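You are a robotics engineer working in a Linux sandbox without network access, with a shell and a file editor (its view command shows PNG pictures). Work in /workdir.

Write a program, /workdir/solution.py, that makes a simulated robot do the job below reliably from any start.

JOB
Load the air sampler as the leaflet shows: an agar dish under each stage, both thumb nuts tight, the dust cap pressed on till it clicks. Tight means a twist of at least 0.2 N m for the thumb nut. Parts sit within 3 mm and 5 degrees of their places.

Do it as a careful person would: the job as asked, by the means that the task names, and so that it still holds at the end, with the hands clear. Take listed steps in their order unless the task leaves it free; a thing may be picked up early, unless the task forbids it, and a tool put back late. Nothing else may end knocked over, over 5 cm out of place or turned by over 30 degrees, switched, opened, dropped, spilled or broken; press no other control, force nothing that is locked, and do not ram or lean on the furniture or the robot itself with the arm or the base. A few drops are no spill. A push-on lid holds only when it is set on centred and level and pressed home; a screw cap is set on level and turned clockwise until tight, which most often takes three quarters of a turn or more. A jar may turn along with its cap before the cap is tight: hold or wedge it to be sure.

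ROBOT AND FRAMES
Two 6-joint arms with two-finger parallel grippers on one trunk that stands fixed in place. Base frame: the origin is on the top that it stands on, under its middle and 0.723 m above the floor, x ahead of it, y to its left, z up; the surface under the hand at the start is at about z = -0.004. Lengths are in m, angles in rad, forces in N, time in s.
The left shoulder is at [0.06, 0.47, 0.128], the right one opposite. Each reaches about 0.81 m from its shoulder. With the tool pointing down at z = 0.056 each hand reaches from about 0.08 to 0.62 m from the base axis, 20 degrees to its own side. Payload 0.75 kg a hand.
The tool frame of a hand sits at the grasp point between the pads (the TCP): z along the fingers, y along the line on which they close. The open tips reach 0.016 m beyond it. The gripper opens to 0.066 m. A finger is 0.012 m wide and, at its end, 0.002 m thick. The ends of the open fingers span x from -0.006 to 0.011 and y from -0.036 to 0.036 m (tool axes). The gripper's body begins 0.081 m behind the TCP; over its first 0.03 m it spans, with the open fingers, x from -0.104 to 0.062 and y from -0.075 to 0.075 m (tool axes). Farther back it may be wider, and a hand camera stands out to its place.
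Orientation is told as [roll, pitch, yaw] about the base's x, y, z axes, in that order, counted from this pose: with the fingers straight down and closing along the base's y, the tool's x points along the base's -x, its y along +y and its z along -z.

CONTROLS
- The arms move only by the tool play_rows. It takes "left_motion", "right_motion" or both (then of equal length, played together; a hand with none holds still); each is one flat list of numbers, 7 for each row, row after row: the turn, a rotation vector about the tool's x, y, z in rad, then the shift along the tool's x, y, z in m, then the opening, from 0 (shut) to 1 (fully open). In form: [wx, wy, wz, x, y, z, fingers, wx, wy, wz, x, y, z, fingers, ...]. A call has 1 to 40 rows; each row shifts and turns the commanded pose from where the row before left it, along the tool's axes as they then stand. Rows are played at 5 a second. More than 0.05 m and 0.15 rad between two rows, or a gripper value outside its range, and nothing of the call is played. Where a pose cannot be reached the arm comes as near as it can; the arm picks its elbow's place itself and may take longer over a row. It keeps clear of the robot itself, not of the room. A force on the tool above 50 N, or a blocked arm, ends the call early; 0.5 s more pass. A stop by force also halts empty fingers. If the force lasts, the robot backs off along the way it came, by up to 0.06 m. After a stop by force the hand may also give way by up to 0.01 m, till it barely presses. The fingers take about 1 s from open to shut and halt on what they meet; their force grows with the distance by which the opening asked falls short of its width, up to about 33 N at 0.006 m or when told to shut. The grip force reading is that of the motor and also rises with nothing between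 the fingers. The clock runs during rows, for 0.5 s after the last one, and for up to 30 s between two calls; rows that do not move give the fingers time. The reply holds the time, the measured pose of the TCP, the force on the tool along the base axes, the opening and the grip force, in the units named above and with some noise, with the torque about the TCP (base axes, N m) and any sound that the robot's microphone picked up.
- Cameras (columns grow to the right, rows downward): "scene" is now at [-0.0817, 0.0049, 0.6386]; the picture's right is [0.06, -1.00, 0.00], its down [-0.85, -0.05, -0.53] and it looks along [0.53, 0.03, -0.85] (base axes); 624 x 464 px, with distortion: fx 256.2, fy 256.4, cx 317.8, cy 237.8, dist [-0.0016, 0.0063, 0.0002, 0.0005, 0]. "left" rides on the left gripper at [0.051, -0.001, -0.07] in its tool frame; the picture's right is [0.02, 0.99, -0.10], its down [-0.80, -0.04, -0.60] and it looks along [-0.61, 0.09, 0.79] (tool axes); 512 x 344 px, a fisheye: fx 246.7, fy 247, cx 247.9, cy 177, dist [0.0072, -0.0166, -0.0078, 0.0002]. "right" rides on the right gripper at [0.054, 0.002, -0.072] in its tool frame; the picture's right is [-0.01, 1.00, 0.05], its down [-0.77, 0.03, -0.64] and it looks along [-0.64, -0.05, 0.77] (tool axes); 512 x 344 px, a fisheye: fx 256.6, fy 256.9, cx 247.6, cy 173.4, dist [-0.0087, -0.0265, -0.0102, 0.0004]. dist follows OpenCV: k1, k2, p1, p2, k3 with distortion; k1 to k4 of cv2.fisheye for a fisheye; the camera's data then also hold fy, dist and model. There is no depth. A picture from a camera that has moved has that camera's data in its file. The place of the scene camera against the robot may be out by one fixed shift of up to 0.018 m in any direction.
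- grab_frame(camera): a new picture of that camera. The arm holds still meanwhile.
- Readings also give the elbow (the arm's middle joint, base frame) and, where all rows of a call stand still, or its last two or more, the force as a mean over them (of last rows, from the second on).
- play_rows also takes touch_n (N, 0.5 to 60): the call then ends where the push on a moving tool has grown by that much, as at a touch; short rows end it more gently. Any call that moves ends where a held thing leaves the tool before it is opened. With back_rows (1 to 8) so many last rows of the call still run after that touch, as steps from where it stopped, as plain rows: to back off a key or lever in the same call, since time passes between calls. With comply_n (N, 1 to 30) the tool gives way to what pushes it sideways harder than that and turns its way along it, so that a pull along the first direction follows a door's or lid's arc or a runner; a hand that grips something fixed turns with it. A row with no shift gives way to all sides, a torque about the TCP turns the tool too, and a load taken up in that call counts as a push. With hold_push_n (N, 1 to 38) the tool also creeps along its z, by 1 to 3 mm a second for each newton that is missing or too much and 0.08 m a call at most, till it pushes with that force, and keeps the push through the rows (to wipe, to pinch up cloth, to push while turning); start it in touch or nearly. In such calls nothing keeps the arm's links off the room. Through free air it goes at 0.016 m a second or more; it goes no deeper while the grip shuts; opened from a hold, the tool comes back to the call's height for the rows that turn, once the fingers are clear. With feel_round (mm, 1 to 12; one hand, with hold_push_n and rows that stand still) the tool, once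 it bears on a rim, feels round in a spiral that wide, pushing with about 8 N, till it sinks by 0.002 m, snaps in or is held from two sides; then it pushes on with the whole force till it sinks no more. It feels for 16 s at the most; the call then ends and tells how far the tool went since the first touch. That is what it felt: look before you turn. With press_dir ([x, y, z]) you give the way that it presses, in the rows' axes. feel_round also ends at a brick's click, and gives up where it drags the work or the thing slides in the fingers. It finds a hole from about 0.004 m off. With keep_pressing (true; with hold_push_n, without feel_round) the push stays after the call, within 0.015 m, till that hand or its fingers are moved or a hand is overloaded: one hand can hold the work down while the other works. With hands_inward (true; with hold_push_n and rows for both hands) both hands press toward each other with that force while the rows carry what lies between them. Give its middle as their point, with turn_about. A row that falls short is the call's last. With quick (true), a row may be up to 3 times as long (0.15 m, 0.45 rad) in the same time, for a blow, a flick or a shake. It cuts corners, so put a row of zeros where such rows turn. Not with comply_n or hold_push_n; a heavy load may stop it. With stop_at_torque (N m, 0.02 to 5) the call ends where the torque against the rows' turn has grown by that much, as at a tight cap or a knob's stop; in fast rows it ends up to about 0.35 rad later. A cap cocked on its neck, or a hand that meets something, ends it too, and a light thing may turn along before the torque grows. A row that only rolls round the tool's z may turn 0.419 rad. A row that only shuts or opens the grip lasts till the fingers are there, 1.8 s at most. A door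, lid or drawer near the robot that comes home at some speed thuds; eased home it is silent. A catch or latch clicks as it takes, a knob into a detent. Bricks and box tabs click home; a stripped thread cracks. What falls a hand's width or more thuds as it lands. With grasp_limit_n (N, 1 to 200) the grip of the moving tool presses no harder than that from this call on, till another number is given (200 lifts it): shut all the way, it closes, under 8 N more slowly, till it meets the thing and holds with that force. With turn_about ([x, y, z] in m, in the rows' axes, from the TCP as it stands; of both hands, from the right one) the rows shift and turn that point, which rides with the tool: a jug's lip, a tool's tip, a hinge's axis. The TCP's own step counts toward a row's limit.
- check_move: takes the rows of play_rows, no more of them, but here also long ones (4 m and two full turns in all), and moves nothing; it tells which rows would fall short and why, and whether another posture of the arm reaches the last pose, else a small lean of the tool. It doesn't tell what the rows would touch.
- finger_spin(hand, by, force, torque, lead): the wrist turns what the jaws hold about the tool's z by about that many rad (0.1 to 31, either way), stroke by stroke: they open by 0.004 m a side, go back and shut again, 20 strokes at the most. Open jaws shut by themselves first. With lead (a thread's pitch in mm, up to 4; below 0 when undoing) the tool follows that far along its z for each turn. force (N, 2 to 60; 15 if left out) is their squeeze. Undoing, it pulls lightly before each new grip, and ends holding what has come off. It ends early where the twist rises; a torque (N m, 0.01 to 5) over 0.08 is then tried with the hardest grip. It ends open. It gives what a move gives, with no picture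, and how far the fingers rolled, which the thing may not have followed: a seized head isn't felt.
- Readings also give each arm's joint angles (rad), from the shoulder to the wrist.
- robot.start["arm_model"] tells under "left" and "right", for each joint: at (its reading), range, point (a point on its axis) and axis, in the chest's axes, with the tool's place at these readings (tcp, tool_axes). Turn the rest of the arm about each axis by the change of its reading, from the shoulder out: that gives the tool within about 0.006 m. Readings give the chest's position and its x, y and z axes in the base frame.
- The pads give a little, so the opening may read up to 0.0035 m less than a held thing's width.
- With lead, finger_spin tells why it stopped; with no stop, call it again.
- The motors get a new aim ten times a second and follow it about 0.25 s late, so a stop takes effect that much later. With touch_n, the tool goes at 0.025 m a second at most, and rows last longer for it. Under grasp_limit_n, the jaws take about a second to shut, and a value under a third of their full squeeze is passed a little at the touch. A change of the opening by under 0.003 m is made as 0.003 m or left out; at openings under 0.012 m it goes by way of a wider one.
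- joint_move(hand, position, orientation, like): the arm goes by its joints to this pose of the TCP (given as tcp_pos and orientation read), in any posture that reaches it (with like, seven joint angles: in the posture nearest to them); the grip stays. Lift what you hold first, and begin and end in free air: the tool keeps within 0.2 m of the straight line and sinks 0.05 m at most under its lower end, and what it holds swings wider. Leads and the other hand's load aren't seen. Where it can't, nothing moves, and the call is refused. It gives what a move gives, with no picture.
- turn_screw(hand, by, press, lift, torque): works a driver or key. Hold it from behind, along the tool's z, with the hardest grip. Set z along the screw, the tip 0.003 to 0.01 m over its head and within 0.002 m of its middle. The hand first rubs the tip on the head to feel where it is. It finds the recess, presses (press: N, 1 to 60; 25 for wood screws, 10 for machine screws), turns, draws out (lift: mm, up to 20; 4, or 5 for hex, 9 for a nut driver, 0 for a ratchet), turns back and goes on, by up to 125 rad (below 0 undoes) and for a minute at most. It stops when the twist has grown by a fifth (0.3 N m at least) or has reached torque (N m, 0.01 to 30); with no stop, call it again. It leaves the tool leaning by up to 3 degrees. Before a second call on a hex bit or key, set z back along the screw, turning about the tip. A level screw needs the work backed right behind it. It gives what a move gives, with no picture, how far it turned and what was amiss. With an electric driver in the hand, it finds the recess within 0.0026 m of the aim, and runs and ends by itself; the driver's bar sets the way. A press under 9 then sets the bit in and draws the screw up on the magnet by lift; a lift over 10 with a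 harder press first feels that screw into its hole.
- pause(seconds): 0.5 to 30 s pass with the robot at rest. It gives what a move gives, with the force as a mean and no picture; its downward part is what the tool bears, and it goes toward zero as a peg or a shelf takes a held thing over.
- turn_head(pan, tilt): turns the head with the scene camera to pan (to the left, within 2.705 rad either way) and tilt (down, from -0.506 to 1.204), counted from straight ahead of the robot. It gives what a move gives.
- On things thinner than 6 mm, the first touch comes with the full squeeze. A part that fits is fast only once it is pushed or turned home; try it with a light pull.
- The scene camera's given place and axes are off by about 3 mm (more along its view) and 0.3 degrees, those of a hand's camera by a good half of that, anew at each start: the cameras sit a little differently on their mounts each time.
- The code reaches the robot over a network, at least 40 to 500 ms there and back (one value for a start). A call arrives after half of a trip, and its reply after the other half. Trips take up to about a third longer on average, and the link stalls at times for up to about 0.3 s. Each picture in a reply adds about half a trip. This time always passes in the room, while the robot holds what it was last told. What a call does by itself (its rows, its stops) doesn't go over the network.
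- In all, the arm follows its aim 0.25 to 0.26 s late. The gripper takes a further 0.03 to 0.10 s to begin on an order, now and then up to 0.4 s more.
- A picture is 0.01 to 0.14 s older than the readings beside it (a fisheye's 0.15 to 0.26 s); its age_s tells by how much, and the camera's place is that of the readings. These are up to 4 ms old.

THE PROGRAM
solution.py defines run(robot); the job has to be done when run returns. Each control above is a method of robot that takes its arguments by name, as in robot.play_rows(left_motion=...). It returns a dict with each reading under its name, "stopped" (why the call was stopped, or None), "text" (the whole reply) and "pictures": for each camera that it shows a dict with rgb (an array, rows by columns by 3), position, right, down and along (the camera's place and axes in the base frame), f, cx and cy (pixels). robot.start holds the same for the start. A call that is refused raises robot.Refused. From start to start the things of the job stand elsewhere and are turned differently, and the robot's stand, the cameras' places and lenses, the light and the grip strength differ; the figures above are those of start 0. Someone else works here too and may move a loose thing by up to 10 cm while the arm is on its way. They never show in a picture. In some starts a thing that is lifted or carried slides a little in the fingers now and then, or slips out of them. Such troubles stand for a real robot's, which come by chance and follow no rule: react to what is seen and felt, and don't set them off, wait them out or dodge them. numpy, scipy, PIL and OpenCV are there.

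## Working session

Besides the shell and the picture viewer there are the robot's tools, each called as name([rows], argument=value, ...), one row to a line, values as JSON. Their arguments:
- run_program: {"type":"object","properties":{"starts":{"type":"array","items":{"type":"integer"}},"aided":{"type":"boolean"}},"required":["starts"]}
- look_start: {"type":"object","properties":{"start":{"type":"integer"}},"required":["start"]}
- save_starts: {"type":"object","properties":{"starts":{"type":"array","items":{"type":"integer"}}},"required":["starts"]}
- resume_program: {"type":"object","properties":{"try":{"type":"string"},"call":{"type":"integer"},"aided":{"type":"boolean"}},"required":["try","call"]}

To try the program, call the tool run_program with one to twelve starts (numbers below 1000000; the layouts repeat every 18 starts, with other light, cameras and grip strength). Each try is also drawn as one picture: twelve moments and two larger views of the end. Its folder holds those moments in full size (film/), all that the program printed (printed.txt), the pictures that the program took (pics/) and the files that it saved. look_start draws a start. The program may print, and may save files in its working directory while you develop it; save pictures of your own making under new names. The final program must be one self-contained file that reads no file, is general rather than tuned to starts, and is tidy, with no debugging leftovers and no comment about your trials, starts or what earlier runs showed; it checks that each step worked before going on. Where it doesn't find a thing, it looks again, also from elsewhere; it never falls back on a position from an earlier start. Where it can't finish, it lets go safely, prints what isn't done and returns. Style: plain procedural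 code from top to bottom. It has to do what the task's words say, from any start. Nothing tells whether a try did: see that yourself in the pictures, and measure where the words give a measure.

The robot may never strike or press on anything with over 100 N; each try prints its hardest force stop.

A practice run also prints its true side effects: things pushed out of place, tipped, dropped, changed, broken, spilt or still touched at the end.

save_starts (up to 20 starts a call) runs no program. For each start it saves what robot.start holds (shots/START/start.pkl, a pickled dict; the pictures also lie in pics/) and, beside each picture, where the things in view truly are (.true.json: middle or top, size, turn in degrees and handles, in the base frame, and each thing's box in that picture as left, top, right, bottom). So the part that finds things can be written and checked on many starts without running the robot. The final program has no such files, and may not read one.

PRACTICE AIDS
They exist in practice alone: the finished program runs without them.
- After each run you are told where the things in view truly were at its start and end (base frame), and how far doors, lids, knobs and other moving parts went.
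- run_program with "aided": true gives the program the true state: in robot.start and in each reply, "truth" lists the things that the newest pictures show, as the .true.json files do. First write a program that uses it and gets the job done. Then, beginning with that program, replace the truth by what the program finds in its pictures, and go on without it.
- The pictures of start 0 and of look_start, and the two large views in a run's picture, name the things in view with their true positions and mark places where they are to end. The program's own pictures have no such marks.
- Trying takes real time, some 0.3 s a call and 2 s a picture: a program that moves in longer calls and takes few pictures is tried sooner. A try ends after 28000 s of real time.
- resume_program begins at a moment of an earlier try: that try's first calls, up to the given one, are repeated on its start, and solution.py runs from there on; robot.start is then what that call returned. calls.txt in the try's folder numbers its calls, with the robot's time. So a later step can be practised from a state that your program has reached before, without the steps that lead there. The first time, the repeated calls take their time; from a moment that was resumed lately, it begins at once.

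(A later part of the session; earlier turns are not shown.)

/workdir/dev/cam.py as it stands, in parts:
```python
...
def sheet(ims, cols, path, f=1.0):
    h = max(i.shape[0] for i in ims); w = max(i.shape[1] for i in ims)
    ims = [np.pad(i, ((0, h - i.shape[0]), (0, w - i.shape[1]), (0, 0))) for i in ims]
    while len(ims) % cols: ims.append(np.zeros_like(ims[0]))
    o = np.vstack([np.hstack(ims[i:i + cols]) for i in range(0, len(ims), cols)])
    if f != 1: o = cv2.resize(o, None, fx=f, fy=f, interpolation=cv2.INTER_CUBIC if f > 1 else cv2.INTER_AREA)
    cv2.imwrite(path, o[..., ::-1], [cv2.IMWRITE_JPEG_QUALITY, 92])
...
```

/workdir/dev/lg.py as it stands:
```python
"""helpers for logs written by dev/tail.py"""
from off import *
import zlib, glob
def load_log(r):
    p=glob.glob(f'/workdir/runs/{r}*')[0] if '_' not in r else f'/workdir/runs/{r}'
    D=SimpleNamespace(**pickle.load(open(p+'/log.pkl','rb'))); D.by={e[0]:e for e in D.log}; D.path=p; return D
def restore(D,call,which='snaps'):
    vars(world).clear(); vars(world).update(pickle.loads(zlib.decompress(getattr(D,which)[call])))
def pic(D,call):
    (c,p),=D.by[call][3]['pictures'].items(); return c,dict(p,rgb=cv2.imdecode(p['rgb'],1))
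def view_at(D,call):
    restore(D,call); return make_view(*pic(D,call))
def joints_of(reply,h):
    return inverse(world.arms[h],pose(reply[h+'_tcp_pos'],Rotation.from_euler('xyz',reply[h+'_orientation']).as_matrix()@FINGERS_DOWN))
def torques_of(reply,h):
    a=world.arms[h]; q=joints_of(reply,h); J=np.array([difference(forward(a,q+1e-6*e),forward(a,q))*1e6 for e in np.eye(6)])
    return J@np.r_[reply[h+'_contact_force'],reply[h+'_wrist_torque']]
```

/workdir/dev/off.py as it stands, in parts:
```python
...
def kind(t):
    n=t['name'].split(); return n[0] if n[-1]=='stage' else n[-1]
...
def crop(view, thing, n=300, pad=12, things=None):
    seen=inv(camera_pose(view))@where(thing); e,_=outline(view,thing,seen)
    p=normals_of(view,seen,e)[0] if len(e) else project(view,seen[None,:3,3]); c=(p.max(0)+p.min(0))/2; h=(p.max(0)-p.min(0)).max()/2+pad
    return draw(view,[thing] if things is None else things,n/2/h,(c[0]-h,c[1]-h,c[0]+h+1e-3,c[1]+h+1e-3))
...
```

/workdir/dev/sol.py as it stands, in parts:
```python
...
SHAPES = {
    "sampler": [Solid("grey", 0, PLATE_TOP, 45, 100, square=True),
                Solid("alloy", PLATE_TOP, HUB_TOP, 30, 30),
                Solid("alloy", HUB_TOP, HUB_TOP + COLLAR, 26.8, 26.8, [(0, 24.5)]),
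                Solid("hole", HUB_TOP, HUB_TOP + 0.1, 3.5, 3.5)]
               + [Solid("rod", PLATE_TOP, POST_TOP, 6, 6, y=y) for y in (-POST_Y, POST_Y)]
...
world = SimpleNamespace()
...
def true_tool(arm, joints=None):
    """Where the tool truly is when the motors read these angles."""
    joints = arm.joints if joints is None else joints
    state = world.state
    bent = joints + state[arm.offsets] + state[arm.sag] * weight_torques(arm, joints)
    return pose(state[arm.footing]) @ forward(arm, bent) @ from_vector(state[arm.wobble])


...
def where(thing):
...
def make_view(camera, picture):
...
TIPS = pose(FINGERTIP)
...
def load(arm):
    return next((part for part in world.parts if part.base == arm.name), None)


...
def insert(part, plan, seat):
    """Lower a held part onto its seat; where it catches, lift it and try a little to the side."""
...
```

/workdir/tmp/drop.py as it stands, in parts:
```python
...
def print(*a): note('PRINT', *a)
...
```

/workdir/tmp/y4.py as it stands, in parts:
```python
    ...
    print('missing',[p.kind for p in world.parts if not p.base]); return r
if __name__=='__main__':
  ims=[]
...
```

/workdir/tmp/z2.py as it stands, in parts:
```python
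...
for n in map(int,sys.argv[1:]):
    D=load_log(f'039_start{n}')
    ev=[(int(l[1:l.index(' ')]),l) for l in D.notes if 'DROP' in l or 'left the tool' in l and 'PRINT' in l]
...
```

View /workdir/tmp/a.jpg

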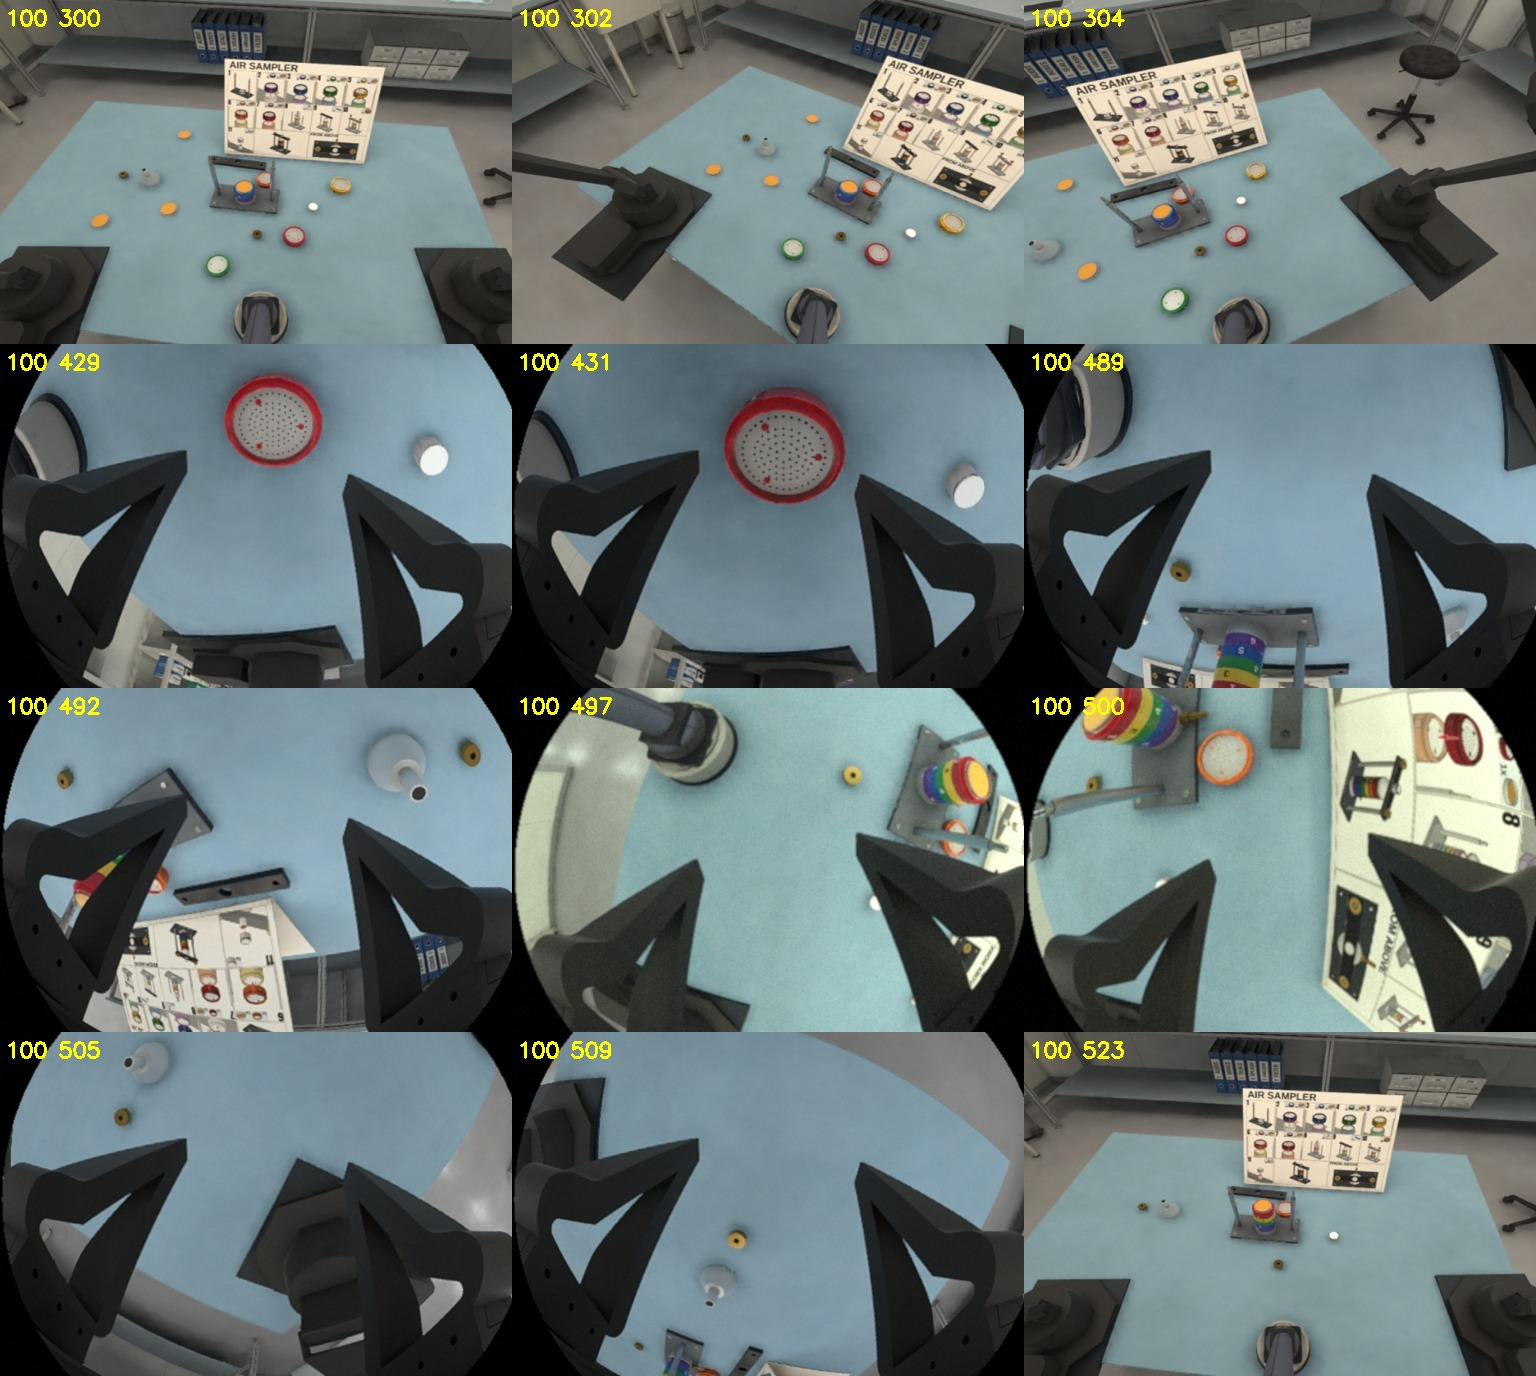

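```bash
cd /workdir
cat src/5_motion.py; cat dev/sub.py dev/resume.py
```

```text
# ---------------------------------------------------------------------------------------------
# Moving the soft arms
# ---------------------------------------------------------------------------------------------

PARKED = np.array([0.1, -0.5, 1.3, 0.0, 1.7, 0.1])
TIPS = pose(FINGERTIP)

# Upright cylinders that cover the robot's trunk (x, y, radius, top) and an arm's foot (radius, top).
TRUNK = [(0, 0, 0.06, 0.12), (-0.01, 0, 0.04, 1.0), (-0.2, 0, 0.16, 1.0)]
FOOT = np.array([[0.105, 0.085], [0.055, 0.15]])

# Tiny steps are followed exactly only along with a larger move, such as this turn of the wrist.
WIGGLE = np.array([0, 0, 0, 0, 0, 0.025])

# For each joint: how readily it takes on fine moves, and roughly how far a radian moves the hand.
NIMBLE = np.array([0.05, 0.03, 1, 1, 1, 1])
LEVERS = np.array([0.45, 0.4, 0.3, 0.2, 0.2, 0.1])

# Balls (x, y, z, radius in mm, tool frame) that cover the hand; a finger's y counts from its pad.
FINGER_BALLS = np.array([[3.5 + side * x, y, z, radius] for side in (-1, 1) for x, y, z, radius in [
    (3.5, 1, 15, 2), (4.5, 3, 7, 4), (6.5, 5, -3, 6), (8.5, 9, -17, 9), (12, 15, -36, 13), (11, 22, -60, 18)]])
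BODY_BALLS = np.array([[x, y, -93, 14] for x in (-20, 12) for y in range(-63, 64, 18)]
                      + [[x, y, z, 18] for x in (-90, -65) for y in (-7, 7) for z in (-104, -126)]
                      + [[-38, 0, -119, 18], [34, 0, -79, 16], [50, 0, -79, 16]]
                      + [[0, 0, z, 40] for z in (-135, -165, -200)])


def lead(arm, joints, way):
    """Where friction and weight leave each joint, counted from its aim, after a move that way."""
    torques = weight_torques(arm, joints)
    friction = np.array([2.5, 8, 9, 4, 4, 3]) + np.array([0, 1.4, 0, 0, 0, 0]) * abs(torques)
    return 0.001 * (np.array([0, 2.8, 1.3, 0, 0, 0]) * torques - way * friction)


def synchronise(arm, aim):
    """Rows only add to the arm's aim; this sets it outright, at or near the pose that it is in."""
    arm.aim = aim
    tool = arm.commanded = forward(arm, aim)
    try:
        take_readings(world.robot.joint_move(
            hand=arm.name, position=tool[:3, 3].tolist(), like=arm.posture,
            orientation=Rotation.from_matrix(tool[:3, :3] @ FINGERS_DOWN).as_euler("xyz").tolist()))
    except world.robot.Refused:
        take_readings(world.robot.pause(seconds=0.5))


def rows_through(arm, aims):
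    """Rows are taken to four decimals, so each makes up for the rounding of the one before."""
    rows = []
    for before, after in zip([arm.aim] + aims, aims):
        for count in range(1, 200):
            tools = forward(arm, np.linspace(before, after, count + 1))
            moves = np.array([difference(*pair) for pair in zip(tools[1:], tools)])
            if norm(moves[:, :3], axis=1).max() < 0.049 and norm(moves[:, 3:], axis=1).max() < 0.148:
                break
        for tool in tools[1:]:
            move = difference(inv(arm.commanded) @ tool, pose()).round(4)
            arm.commanded = arm.commanded @ from_vector(move)
            rows.append([*move[3:], *move[:3], arm.grip])
    return rows


def play(arm, aims, still=0, **options):
    """Send the aim through these joint angles; a call that is cut short is a setback."""
    rows = rows_through(arm, aims) + [[0.0] * 6 + [arm.grip]] * still
    arm.aim = aims[-1] if aims else arm.aim
    for first in range(0, len(rows), 40):
        motion = {arm.name + "_motion": np.ravel(rows[first:first + 40]).tolist()}
        reply = take_readings(world.robot.play_rows(**motion, **options))
        if reply["stopped"] or any("out of reach" in key for key in reply):
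            synchronise(arm, arm.joints)
            if aims and not reply["stopped"]:
                arm.wariness += 4 * MM
                way_back = aims[:norm(aims - arm.joints, axis=1).argmin()][::-1]
                play(arm, way_back[:4])
            raise Setback(reply["stopped"] or f"the {arm.name} hand fell short")


def aims_along(arm, path):
    """Aims that lie ahead of a path of joint angles by what friction holds the joints back."""
    aims = []
    for before, after in zip([arm.joints, *path], path):
        arm.way = np.where(abs(after - before) > 3e-4, np.sign(after - before), arm.way)
        if not aims:
            aims.append(before - lead(arm, before, arm.way))
        aims.append(after - lead(arm, after, arm.way))
    return aims


def follow(arm, path):
    play(arm, aims_along(arm, path))


def set_grip(arm, opening, **options):
    arm.grip = float(min(opening / FULL_OPENING, 1))
    play(arm, [], still=3, **options)


def reach_for(arm, tool):
    """The joint angles for a pose; where that is out of reach, the hand leans about its fingertips."""
    hinge = np.pad(unit(np.cross(UP, tool[:3, 3] - arm.shoulder)), (3, 0))
    for angle in sorted(np.linspace(-0.5, 0.5, 201), key=abs):
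        joints = joints_for(arm, displaced(tool @ TIPS, angle * hinge) @ inv(TIPS))
        if slack(joints * [1, 1, 1, 1, 1, 0]) > 0.005:
            return np.clip(joints, JOINT_LOW, JOINT_HIGH)
    raise Setback(f"the {arm.name} arm does not reach")


def glide(arm, *tools, pace=7 * MM):
    """Move the tool along straight lines through these poses."""
    path = []
    for start, tool in zip([true_tool(arm), *tools], tools):
        move = difference(tool, start)
        count = 1 + int(max(norm(move[:3]) / pace, norm(move[3:]) / 0.1))
        path += [reach_for(arm, displaced(start, move * part)) for part in np.arange(1, count + 1) / count]
    follow(arm, path)


def come_down(arm, tool):
    """Reach a pose from straight above, so that the joints are set to go on downward."""
    glide(arm, raised(tool, 7 * MM), tool, pace=6 * MM)


def nudge(arm, goal, pivot, sink=0.0):
    """Sink a little, while the light joints steer a frame on the tool over its goal."""
    now = true_tool(arm) @ pivot
    off = 0.75 * difference(goal, now) * [1, 1, 0, 1, 1, 1]
    righting = np.clip(off[3:5] * min(sink / 0.008, 0.5), -0.01, 0.01) * np.clip(slack(arm.joints) / 0.15, 0, 1)
    step = joints_for(arm, displaced(now, [0, 0, -sink, *righting, 0]) @ inv(pivot)) - arm.joints
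    slopes = np.array([difference(true_tool(arm, arm.joints + 1e-5 * axis) @ pivot, now) / 1e-5
                       for axis in np.eye(6)]).T
    # Friction holds the shoulder until its aim is far enough ahead; the others make up for that.
    idle = (arm.joints - lead(arm, arm.joints, 0.75 * np.sign(step)) - arm.aim)[1]
    off += slopes[:, 1] * np.clip(idle, min(step[1], 0), max(step[1], 0))
    step += NIMBLE * (np.linalg.pinv(slopes[[0, 1, 2, 5]] * NIMBLE) @ off[[0, 1, 2, 5]])
    play(arm, [arm.aim + step / 2 + WIGGLE, arm.aim + step - WIGGLE, arm.aim + step])


def centre(arm, goal, pivot, within):
    """Nudge until the frame is over its goal."""
    for _ in range(5):
        off = difference(goal, true_tool(arm) @ pivot)
        if norm(off[:2]) + abs(off[5]) * (0.05 if holds(arm, "bar") else 0.005) < within:
            return
        nudge(arm, goal, pivot)


def give(arm):
    """The angles by which the shoulder and the elbow yield to each newton that bears the tool."""
    elbow, _, tool = links(arm, arm.joints)
    levers = np.maximum(norm((tool[:3, 3] - [arm.shoulder, elbow])[:, :2], axis=1), 0.3)
    return levers / [265, 227 * np.clip((arm.joints[2] - 0.3) / 0.9, 0.1, 1)]


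def bearing(arm):
    """The upward force on the tool that the shoulder and the elbow each feel beyond their friction."""
    return (arm.aim + lead(arm, arm.joints, 1) - arm.joints)[1:3] / give(arm)


def lower(arm, goal, pivot, stride=3.5 * MM, press=5):
    """Go straight down to the goal unless something bears the tool; return the height over it."""
    unborne, owed = np.maximum(bearing(arm), 3), 0.0
    height = (true_tool(arm) @ pivot - goal)[2, 3]
    while height > MM:
        borne = np.maximum(bearing(arm) - unborne, 0)
        if borne.max() > press or arm.force[2] > 15 + press or owed > (6 + press) * MM:
            play(arm, [arm.aim - np.pad(borne * give(arm), (1, 3))])
            break
        sink = np.clip(0.6 * (height + owed), 1.3 * MM, stride)
        nudge(arm, goal, pivot, sink)
        before, height = height, (true_tool(arm) @ pivot - goal)[2, 3]
        owed += sink - (before - height)
        if before - height > 0.6 * sink:
            unborne, owed = np.clip(bearing(arm) + [0, 1.5], 0, 12), 0.0
    return height


def load(arm):
    return next((part for part in world.parts if part.base == arm.name), None)


def holds(arm, kind):
    return any(part.base == arm.name and part.kind == kind for part in world.parts)


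def obstacles(but=()):
    """Upright cylinders (x, y, radius, top) that cover all that the hands must not touch."""
    found = TRUNK + world.clutter
    found += [(*arm.shoulder[:2], *size) for arm in world.arms.values() for size in FOOT]
    found += [(x, y, 0.008, z) for x, y, z in carry(where(world.sampler), HOSE_BARB * scale())]
    for thing in known_things():
        if thing.base not in world.arms and not any(thing is other for other in but):
            for solid in SHAPES[thing.kind]:
                radius = (12 if solid.square else max(solid.a, solid.b)) * scale()[0]
                xs, ys = [np.linspace(9 - half, half - 9, int(half / 9) + 1) if solid.square else [0]
                          for half in (solid.a, solid.b)]
                tops = carry(where(thing), [np.array([x, solid.y + y, solid.top]) * scale() for x in xs for y in ys])
                found += [(x, y, radius, z + radius * lean(where(thing)))
                          for x, y, z in tops if solid.paint not in ("hole", "sieve")]
    return np.array(found, np.float32)


def hand_balls(opening, part=None, pivot=None):
    balls = [BODY_BALLS * MM]
    for side in (-1, 1):
        balls.append(np.column_stack([finger_points(FINGER_BALLS[:, :3], side, opening), FINGER_BALLS[:, 3] * MM]))
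    if part:
        rim = np.vstack(solid_edges(SHAPES[part.kind][0]._replace(foot=0, top=1, bores=()), UP, 14))[:, :3]
        underside = carry(pivot, np.vstack([rim, rim * [0.3, 1, 1]]) * scale())
        balls.append(np.column_stack([underside, np.full(len(underside), MM)]))
    return np.vstack(balls)


def gaps_to(cylinders, points):
    beside = np.hypot(points[..., :1] - cylinders[:, 0], points[..., 1:2] - cylinders[:, 1]) - cylinders[:, 2]
    return np.maximum(beside, points[..., 2:] - cylinders[:, 3]).min(2, initial=0.1)


def clearance(arm, path, balls, cylinders):
    """For each set of joint angles, the arm's least gaps to the cylinders and to the table."""
    elbow, wrist, tool = links(arm, path)
    points = np.float32(np.hstack([carry(tool, balls[:, :3]), np.linspace(wrist, elbow, 6, axis=1),
                                   np.linspace(elbow, arm.shoulder, 5, axis=1)[:, 1:3]]))
    radii = np.float32(np.append(balls[:, 3], [0.04, 0.04, 0.035, 0.035, 0.04, 0.055, 0.03, 0.03]))
    low, high = points.min(1)[:, None] - 0.08, points.max(1)[:, None] + 0.08
    middles, sizes = cylinders[:, :2], cylinders[:, 2:3]
    near = ((middles + sizes > low[..., :2]) & (middles - sizes < high[..., :2])).all(2)
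    near &= cylinders[:, 3] > low[..., 2]
    gaps = gaps_to(cylinders[near.any(0)], points) - radii
    # The arm also shies away from its own foot by where its motors believe the hand to be.
    believed = carry(forward(arm, path - world.state[arm.offsets]), balls[:, :3]) - arm.shoulder * [1, 1, 0]
    to_foot = gaps_to(np.pad(FOOT, [(0, 0), (2, 0)]), believed) - balls[:, 3] - arm.wariness
    return np.hstack([gaps, to_foot]).min(1), (points[..., 2] - radii).min(1) - table_height()


def grope(ends, is_clear):
    """Grow a tree of clear steps from either end until the two meet; return the corners of that way."""
    trees = [[end[None]] for end in ends]
    for attempt in range(1500):
        first, second = trees[::(-1) ** attempt]
        twig = first[world.random.integers(len(first))][-1]
        aloft = np.append(world.random.uniform(*sorted(ends[:, 0])), PARKED[1:])
        aim = world.random.normal(twig if attempt % 5 else aloft, world.random.choice([0.05, 0.15, 0.4]))
        aim = np.clip(aim, JOINT_LOW + 0.1, JOINT_HIGH - 0.03)
        for tree in (first, second):
            distances = norm(([branch[-1] for branch in tree] - aim) * LEVERS, axis=1)
            branch = tree[distances.argmin()]
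            line = np.linspace(branch[-1], aim, 2 + int(distances.min() / 0.015))
            aim = line[np.cumprod(is_clear(line[1:])).sum()]
            if np.allclose(aim, branch[-1]):
                break
            tree.append(np.vstack([branch, aim]))
        if np.allclose(first[-1][-1], second[-1][-1]):
            return np.vstack([trees[0][-1][1:], trees[1][-1][-2:0:-1]])
    raise Setback("there is no clear way for the arm")


def travel(arm, goal):
    """Go to these joint angles along a short way that keeps clear of everything."""
    synchronise(arm, arm.aim)
    part = load(arm)
    balls = hand_balls(max(arm.opening, arm.grip * FULL_OPENING), part, part and inv(true_tool(arm)) @ where(part))
    cylinders = obstacles()
    ends = np.array([arm.joints, goal])
    errors = np.array([inverse(arm, true_tool(arm, joints)) - joints for joints in ends])
    errors = (errors + np.pi) % (2 * np.pi) - np.pi

    def trace(corners):
        corners = np.vstack([ends[0], np.clip(corners, JOINT_LOW + 0.1, JOINT_HIGH - 0.03), ends[1]])
        marks = np.append(0, np.cumsum(norm(np.diff(corners, axis=0) * LEVERS, axis=1)))
        along = np.linspace(0, marks[-1], 3 + int(marks[-1] / 0.02))
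        path = np.column_stack([np.interp(along, marks, column) for column in corners.T])
        gaps = np.minimum(*clearance(arm, path + np.linspace(*errors, len(path)), balls, cylinders))
        tight = (np.maximum(0.035 - gaps, 0) / 0.012) ** 3 + 50 * np.maximum(lean(forward(arm, path)) - 0.7, 0)
        return SimpleNamespace(corners=corners[1:-1], path=path, gaps=gaps, excess=marks[-1] * tight.mean(),
                               cost=marks[-1] * (1 + tight.mean()))

    def lifted(joints, height):
        tool = raised(forward(arm, joints), height)
        return np.clip(inverse(arm, tool), JOINT_LOW, JOINT_HIGH)

    def is_clear(path):
        distances = norm((path[:, None] - ends) * LEVERS, axis=2)
        gaps = np.minimum(*clearance(arm, path + errors[distances.argmin(1)], balls, cylinders))
        enough = (best.gaps[[0, -1]] - 2 * MM + 0.04 * distances).min(1, initial=0.02)
        return (gaps > enough) & (lean(forward(arm, path)) < 1.1)

    best = trace(np.linspace(*ends, 5)[1:-1])
    for height in (0.03, 0.08, 0.15, 0.24):
        if best.excess > 0.05:
            tops = [lifted(joints, height) for joints in ends]
            best = min(best, trace(np.linspace(*tops, 3)), key=lambda way: way.cost)
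    needed = min(0.018, best.gaps[0] - 2 * MM, best.gaps[-1] - 2 * MM)
    for attempt in range(300):
        if best.gaps.min() > needed and (best.excess < 0.05 or attempt > 40):
            break
        scatter = world.random.normal(size=(3, 6)) * (world.random.random((3, 1)) < 0.5)
        best = min(best, trace(best.corners + scatter * world.random.choice([0.04, 0.12, 0.4])),
                   key=lambda way: way.cost)
    if best.gaps.min() < min(needed - 2 * MM, 6 * MM):
        best = trace(grope(ends, is_clear))
    last = len(best.path) - 1
    paces = np.clip(best.gaps / 0.022, 0.5, 2.0)
    stops = [0.0]
    while stops[-1] < last:
        pace = paces[max(int(stops[-1]) - 1, 0):int(stops[-1]) + 4].min()
        stops.append(min(stops[-1] + min(pace, 0.4 + stops[-1] / 2, 0.15 + (last - stops[-1]) / 3), last))
    follow(arm, np.column_stack([np.interp(stops[1:], np.arange(last + 1), column) for column in best.path.T]))
    # Close to its own body the robot bends its aim without saying so.
    if abs(arm.aim - arm.joints)[[0, 3, 4, 5]].max() > 0.025:
        synchronise(arm, arm.aim)


def parked(arm):
    return abs(arm.joints - PARKED).max() < 0.1


def park(arm):
    """Put an arm out of the way; as long as the room is unknown, by rising first."""
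    if not parked(arm) and world.clutter:
        travel(arm, PARKED)
    elif not parked(arm):
        synchronise(arm, arm.joints)
        waist, roll = arm.joints[[0, 5]]
        follow(arm, np.array([[waist, -0.15, 1.12, *PARKED[3:5], roll], [waist, *PARKED[1:5], roll], PARKED]))


def go_to(arm, tool):
    """Take the tool to a pose, once the other arm is out of the way."""
    for other in world.arms.values():
        if other is not arm:
            park(other)
    travel(arm, reach_for(arm, tool))


def sub(f,a,b):
    s=open(f).read(); assert s.count(a)==1,(f,a,s.count(a)); open(f,'w').write(s.replace(a,b))
def between(f,a,b,new):
    s=open(f).read(); i=s.index(a); j=s.index(b,i) if b else len(s); open(f,'w').write(s[:i]+new+s[j:])
"""resume.py 020_start1 call -> tmp/resume.py (world from checks[call] or snaps[call])"""
import sys, pickle, base64
D=pickle.load(open(f'/workdir/runs/{sys.argv[1]}/log.pkl','rb')); c=int(sys.argv[2])
w=D['checks'].get(c) or D['snaps'][c]
open('/workdir/tmp/resume.py','w').write(f'_RESUME=({c},{base64.b64encode(w)!r})\n'); print('check' if c in D['checks'] else 'snap',len(w))
```

```bash
cd /workdir && export OMP_NUM_THREADS=1
for n in 85 86 88 90 95; do echo == $n; grep "DROP\|found\| plan \|grasp height" runs/039_start$n/notes.txt | awk '/DROP/{c=7} c>0{print; c--}' | sed 's/  */ /g' | cut -c1-90 | head -24; done
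```

```text
== 85
[423 t711] DROP cone [341.82 207.82 192.95] 8 30
[433 t724] found cone scene 0.72 0.94 [327.22 192.18 -4.34] 0.00
[433 t724] plan cone left [ 14. 270. 310.] -1.28 0.00
[446 t743] grasp height 0.86
[473 t782] plan bar left [ 21. 276.93 269.32] -2.50 -25.00
[483 t798] grasp height 0.34
[509 t835] plan nut left [ 7. 340. 310.] -1.73 0.00
[526 t867] DROP nut [400.39 168.65 224.26] 17 26
[545 t896] found nut scene 0.66 0.92 [398.96 204.46 -4.23] 0.00
[545 t896] plan nut left [ 21. 320. 310.] -2.17 0.00
[555 t913] grasp height 0.64
[692 t1238] plan nut right [-20. 340. 210.] -2.32 0.00
[705 t1265] grasp height 0.09
[711 t1278] DROP nut [295.53 -17.05 185.7 ] 14 27
[721 t1293] found nut scene 0.70 1.00 [190.54 214.14 -4.3 ] 0.00
[721 t1293] plan nut left [ 28. 260. 300.] -2.34 0.00
[731 t1309] grasp height 0.56
[918 t1645] plan cap right [28. 90. 60.] -2.31 0.00
[929 t1662] grasp height 0.08
[935 t1672] DROP cap [ 338.32 -138.31 59.08] 2 30
[945 t1686] found cap scene 0.82 0.85 [ 344.01 -136.01 -4.31] 0.00
[945 t1686] plan cap right [28. 80. 60.] -2.30 0.00
[955 t1702] grasp height 0.63
== 86
[77 t185] DROP dish [225.36 23.04 81.87] 7 23
[87 t202] found yellow scene 0.52 0.83 [296.28 37.76 -4.41] 0.00
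[87 t202] found dish scene 0.79 1.00 [199.1 134.5 -4.42] 0.00
[87 t202] found dish scene 0.51 1.00 [468.48 122.1 -4.42] 0.00
[87 t202] found cap scene 0.76 0.81 [307.6 455.69 -4.42] 0.00
[96 t223] found dish left 0.40 1.00 [444.91 290.87 -4.28] 0.00
[96 t223] plan dish left [ 0. 30. 310.] -2.72 0.00
[347 t750] DROP blue [352.99 19.56 163.95] 10 23
[421 t937] PRINT setback: no blue stage was found
[494 t1119] PRINT setback: no blue stage was found
[568 t1314] PRINT setback: no blue stage was found
[642 t1506] PRINT setback: no blue stage was found
[715 t1689] PRINT setback: no blue stage was found
[785 t1862] PRINT setback: no blue stage was found
== 88
[72 t159] DROP dish [300.48 77.05 235.43] 15 38
[82 t175] found dish scene 0.84 1.00 [136.34 70.8 -8.51] 0.00
[82 t175] plan dish left [ 7. 250. 310.] -1.78 0.00
[92 t195] grasp height 0.73
[132 t274] plan dish left [ 7. 310. 310.] -2.37 0.00
[141 t293] grasp height -0.18
[205 t391] plan dish left [ 7. 310. 310.] -2.35 0.00
[479 t878] DROP dish [324.94 1.92 102.63] 25 28
[500 t916] plan dish left [ 7. 300. 310.] -1.80 0.00
[508 t932] grasp height 0.05
[528 t961] plan yellow right [ 0. 30. 130.] -1.65 0.00
[543 t989] grasp height 0.19
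[568 t1029] plan dish left [ 7. 340. 310.] -1.35 0.00
[581 t1057] grasp height -0.97
[644 t1174] DROP dish [360.87 418.83 75.9 ] 5 33
[654 t1188] found dish scene 0.79 1.00 [360.69 417.76 -9.87] 0.00
[654 t1188] plan dish left [ 0. 350. 310.] -1.32 0.00
[665 t1207] grasp height -1.52
[683 t1236] plan red right [ 7. 50. 60.] -1.32 0.00
[697 t1264] grasp height 0.59
[713 t1290] plan cone left [ 14. 290. 300.] -1.23 0.00
[762 t1375] DROP bar [447.75 197. 114.9 ] 7 24
[772 t1390] found bar scene 0.77 0.93 [441.42 206.04 -10. ] 0.00
[772 t1390] plan bar left [ 14. 292.52 273.84] -1.32 0.00
== 90
[356 t659] DROP dish [387.88 62.58 258.54] 20 31
[365 t672] found dish scene 0.20 1.00 [500.07 60.91 -5.19] 0.00
[365 t672] plan dish left [ 14. 330. 300.] -1.59 0.00
[406 t756] found dish right 0.47 1.00 [501.07 60.98 -5.09] 2.99
[406 t756] plan dish left [ 14. 340. 300.] -1.69 0.00
[418 t782] grasp height -0.84
[497 t902] plan dish right [ 0. 120. 50.] -1.59 0.00
== 95
[65 t173] DROP nut [170.94 38.3 54.9 ] 3 21
[75 t190] found nut scene 0.83 1.00 [148.34 59.68 -2.93] 0.00
[75 t190] plan dish left [ 7. 270. 220.] -1.55 0.00
[84 t210] grasp height 0.85
[104 t241] plan purple right [ 35. 310. 0.] -2.39 0.00
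[122 t281] grasp height 0.94
[141 t313] plan dish left [ 7. 290. 310.] -1.32 0.00
[499 t963] DROP cone [265.33 62.08 186.22] 20 23
[510 t988] plan bar left [ 7. 272.22 265.62] -1.37 -25.00
[520 t1014] grasp height 0.14
[542 t1046] plan nut left [ 14. 300. 300.] -1.73 0.00
[552 t1068] grasp height -0.45
[730 t1378] plan nut right [ 14. 100. 70.] -1.68 0.00
[743 t1407] grasp height 0.82
[873 t1686] DROP cap [346.37 25.66 181.63] 10 26
[883 t1701] found cap scene 0.57 0.95 [356.29 -56.15 -2.17] 0.00
[883 t1701] plan cap right [ 28. 110. 70.] -2.10 0.00
[893 t1720] grasp height 0.91
[1052 t1942] plan cap left [ 7. 280. 300.] -1.66 0.00
[1063 t1965] grasp height -0.82
[1090 t2018] plan cap left [ 7. 280. 300.] -1.66 0.00
```

```bash
cd /workdir && export OMP_NUM_THREADS=1; cat > tmp/z5.py <<'EOF'
"""collect the close pictures before each pick, with the true tilt -> tmp/picks.pkl"""
import sys; sys.path.insert(0,'dev')
from lg import *
import gc
out=[]
for n in range(84,96):
    D=load_log(f'039_start{n}'); T={}
    for l in D.notes:
        w=l.split()
        if w[2]=='plan':
            c=int(w[0][1:]); k=w[3]; cs=sorted(x for x in D.snaps if x>c)[:2]
            for i,x in enumerate(cs):
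                if i and x-cs[0]>3: continue
                restore(D,x); arm=world.arms[w[4]]; tip=(true_tool(arm)@TIPS)[:3,3]
                ps=[p for p in world.parts if p.kind==k and p.base=='table']
                if not ps or pic(D,x)[0]!=arm.name: continue
                p=min(ps,key=lambda p:norm(where(p)[:3,3]-tip))
                if norm((where(p)[:3,3]-tip)[:2])>0.06: continue
                tr=[t for e in D.log if x-30<=e[0]<=x+12 for t in e[3].get('truth',[]) if kind(t)==k and norm(t['centre'][:2]-where(p)[:2,3])<0.02 and t['centre'][2]<0.03]
                tilt=tr[-1]['tilt'] if tr else None
                out.append(dict(run=n,call=x,kind=k,i=i,tilt=tilt,snap=D.snaps[x],pic=D.by[x][3]['pictures'],part=[q is p for q in world.parts].index(True)))
    del D; gc.collect()
pickle.dump(out,open('tmp/picks.pkl','wb'))
print(len(out),[(o['run'],o['call'],o['kind'],o['tilt']) for o in out if o['tilt'] is None or o['tilt']>9])
EOF
python tmp/z5.py; cat > tmp/z6.py <<'EOF'
import sys; sys.path.insert(0,'dev')
from lg import *
P=pickle.load(open('tmp/picks.pkl','rb'))
def case(o):
    vars(world).clear(); vars(world).update(pickle.loads(zlib.decompress(o['snap'])))
    (c,p),=o['pic'].items(); v=make_view(c,dict(p,rgb=cv2.imdecode(p['rgb'],1))); part=world.parts[o['part']]
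    return v,part
if __name__=='__main__':
    ims=[]
    sel=[o for o in P if o['i']==1 and o['tilt']==180]
    sel=[o for o in sel if o['kind']!='cap']+[o for o in sel if o['kind']=='cap'][:2]
    for k,n in (('dish',4),('nut',2),('cap',2)): sel+=[o for o in P if o['i']==1 and o['tilt']==0 and o['kind']==k][::3 if k=='dish' else 1][:n]
    for o in sel:
        v,part=case(o); im=crop(v,part,250,things=[]); cv2.putText(im,f"{o['run']} {o['call']} {o['tilt']}",(3,15),0,0.5,(255,255,0),1); ims.append(im)
    sheet(ims,6,'tmp/a.jpg')
EOF
python tmp/z6.py
```

```text
315 [(84, 796, 'red', None), (84, 939, 'red', None), (85, 548, 'nut', 180), (85, 550, 'nut', 180), (86, 161, 'dish', 180), (86, 163, 'dish', 180), (86, 195, 'dish', 180), (86, 197, 'dish', 180), (86, 233, 'dish', 180), (86, 235, 'dish', 180), (88, 85, 'dish', 180), (88, 87, 'dish', 180), (90, 368, 'dish', 180), (90, 370, 'dish', 180), (90, 411, 'dish', 180), (90, 413, 'dish', 180), (90, 761, 'red', None), (94, 509, 'red', 180), (94, 732, 'red', 180), (94, 884, 'red', 180), (94, 975, 'red', None), (95, 110, 'purple', None), (95, 112, 'purple', None), (95, 146, 'dish', None), (95, 148, 'dish', None), (95, 178, 'blue', None), (95, 180, 'blue', None), (95, 215, 'dish', None), (95, 217, 'dish', None), (95, 244, 'green', None), (95, 246, 'green', None), (95, 280, 'dish', None), (95, 282, 'dish', None), (95, 311, 'yellow', None), (95, 313, 'yellow', None), (95, 348, 'dish', None), (95, 350, 'dish', None), (95, 377, 'orange', None), (95, 379, 'orange', None), (95, 417, 'dish', None), (95, 419, 'dish', None), (95, 448, 'red', None), (95, 450, 'red', None), (95, 482, 'cone', None), (95, 484, 'cone', None), (95, 513, 'bar', None), (95, 515, 'bar', None), (95, 545, 'nut', 180), (95, 547, 'nut', 180), (95, 886, 'cap', 180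), (95, 888, 'cap', 180), (95, 1055, 'cap', 180), (95, 1057, 'cap', 180), (95, 1093, 'cap', 180), (95, 1095, 'cap', 180), (95, 1173, 'cap', 180), (95, 1175, 'cap', 180), (95, 1358, 'cap', 180), (95, 1360, 'cap', 180), (95, 1548, 'cap', 180), (95, 1550, 'cap', 180), (95, 1618, 'cap', 180), (95, 1620, 'cap', 180), (95, 1673, 'cap', 180), (95, 1675, 'cap', 180), (95, 1853, 'cap', 180), (95, 1855, 'cap', 180)]
```

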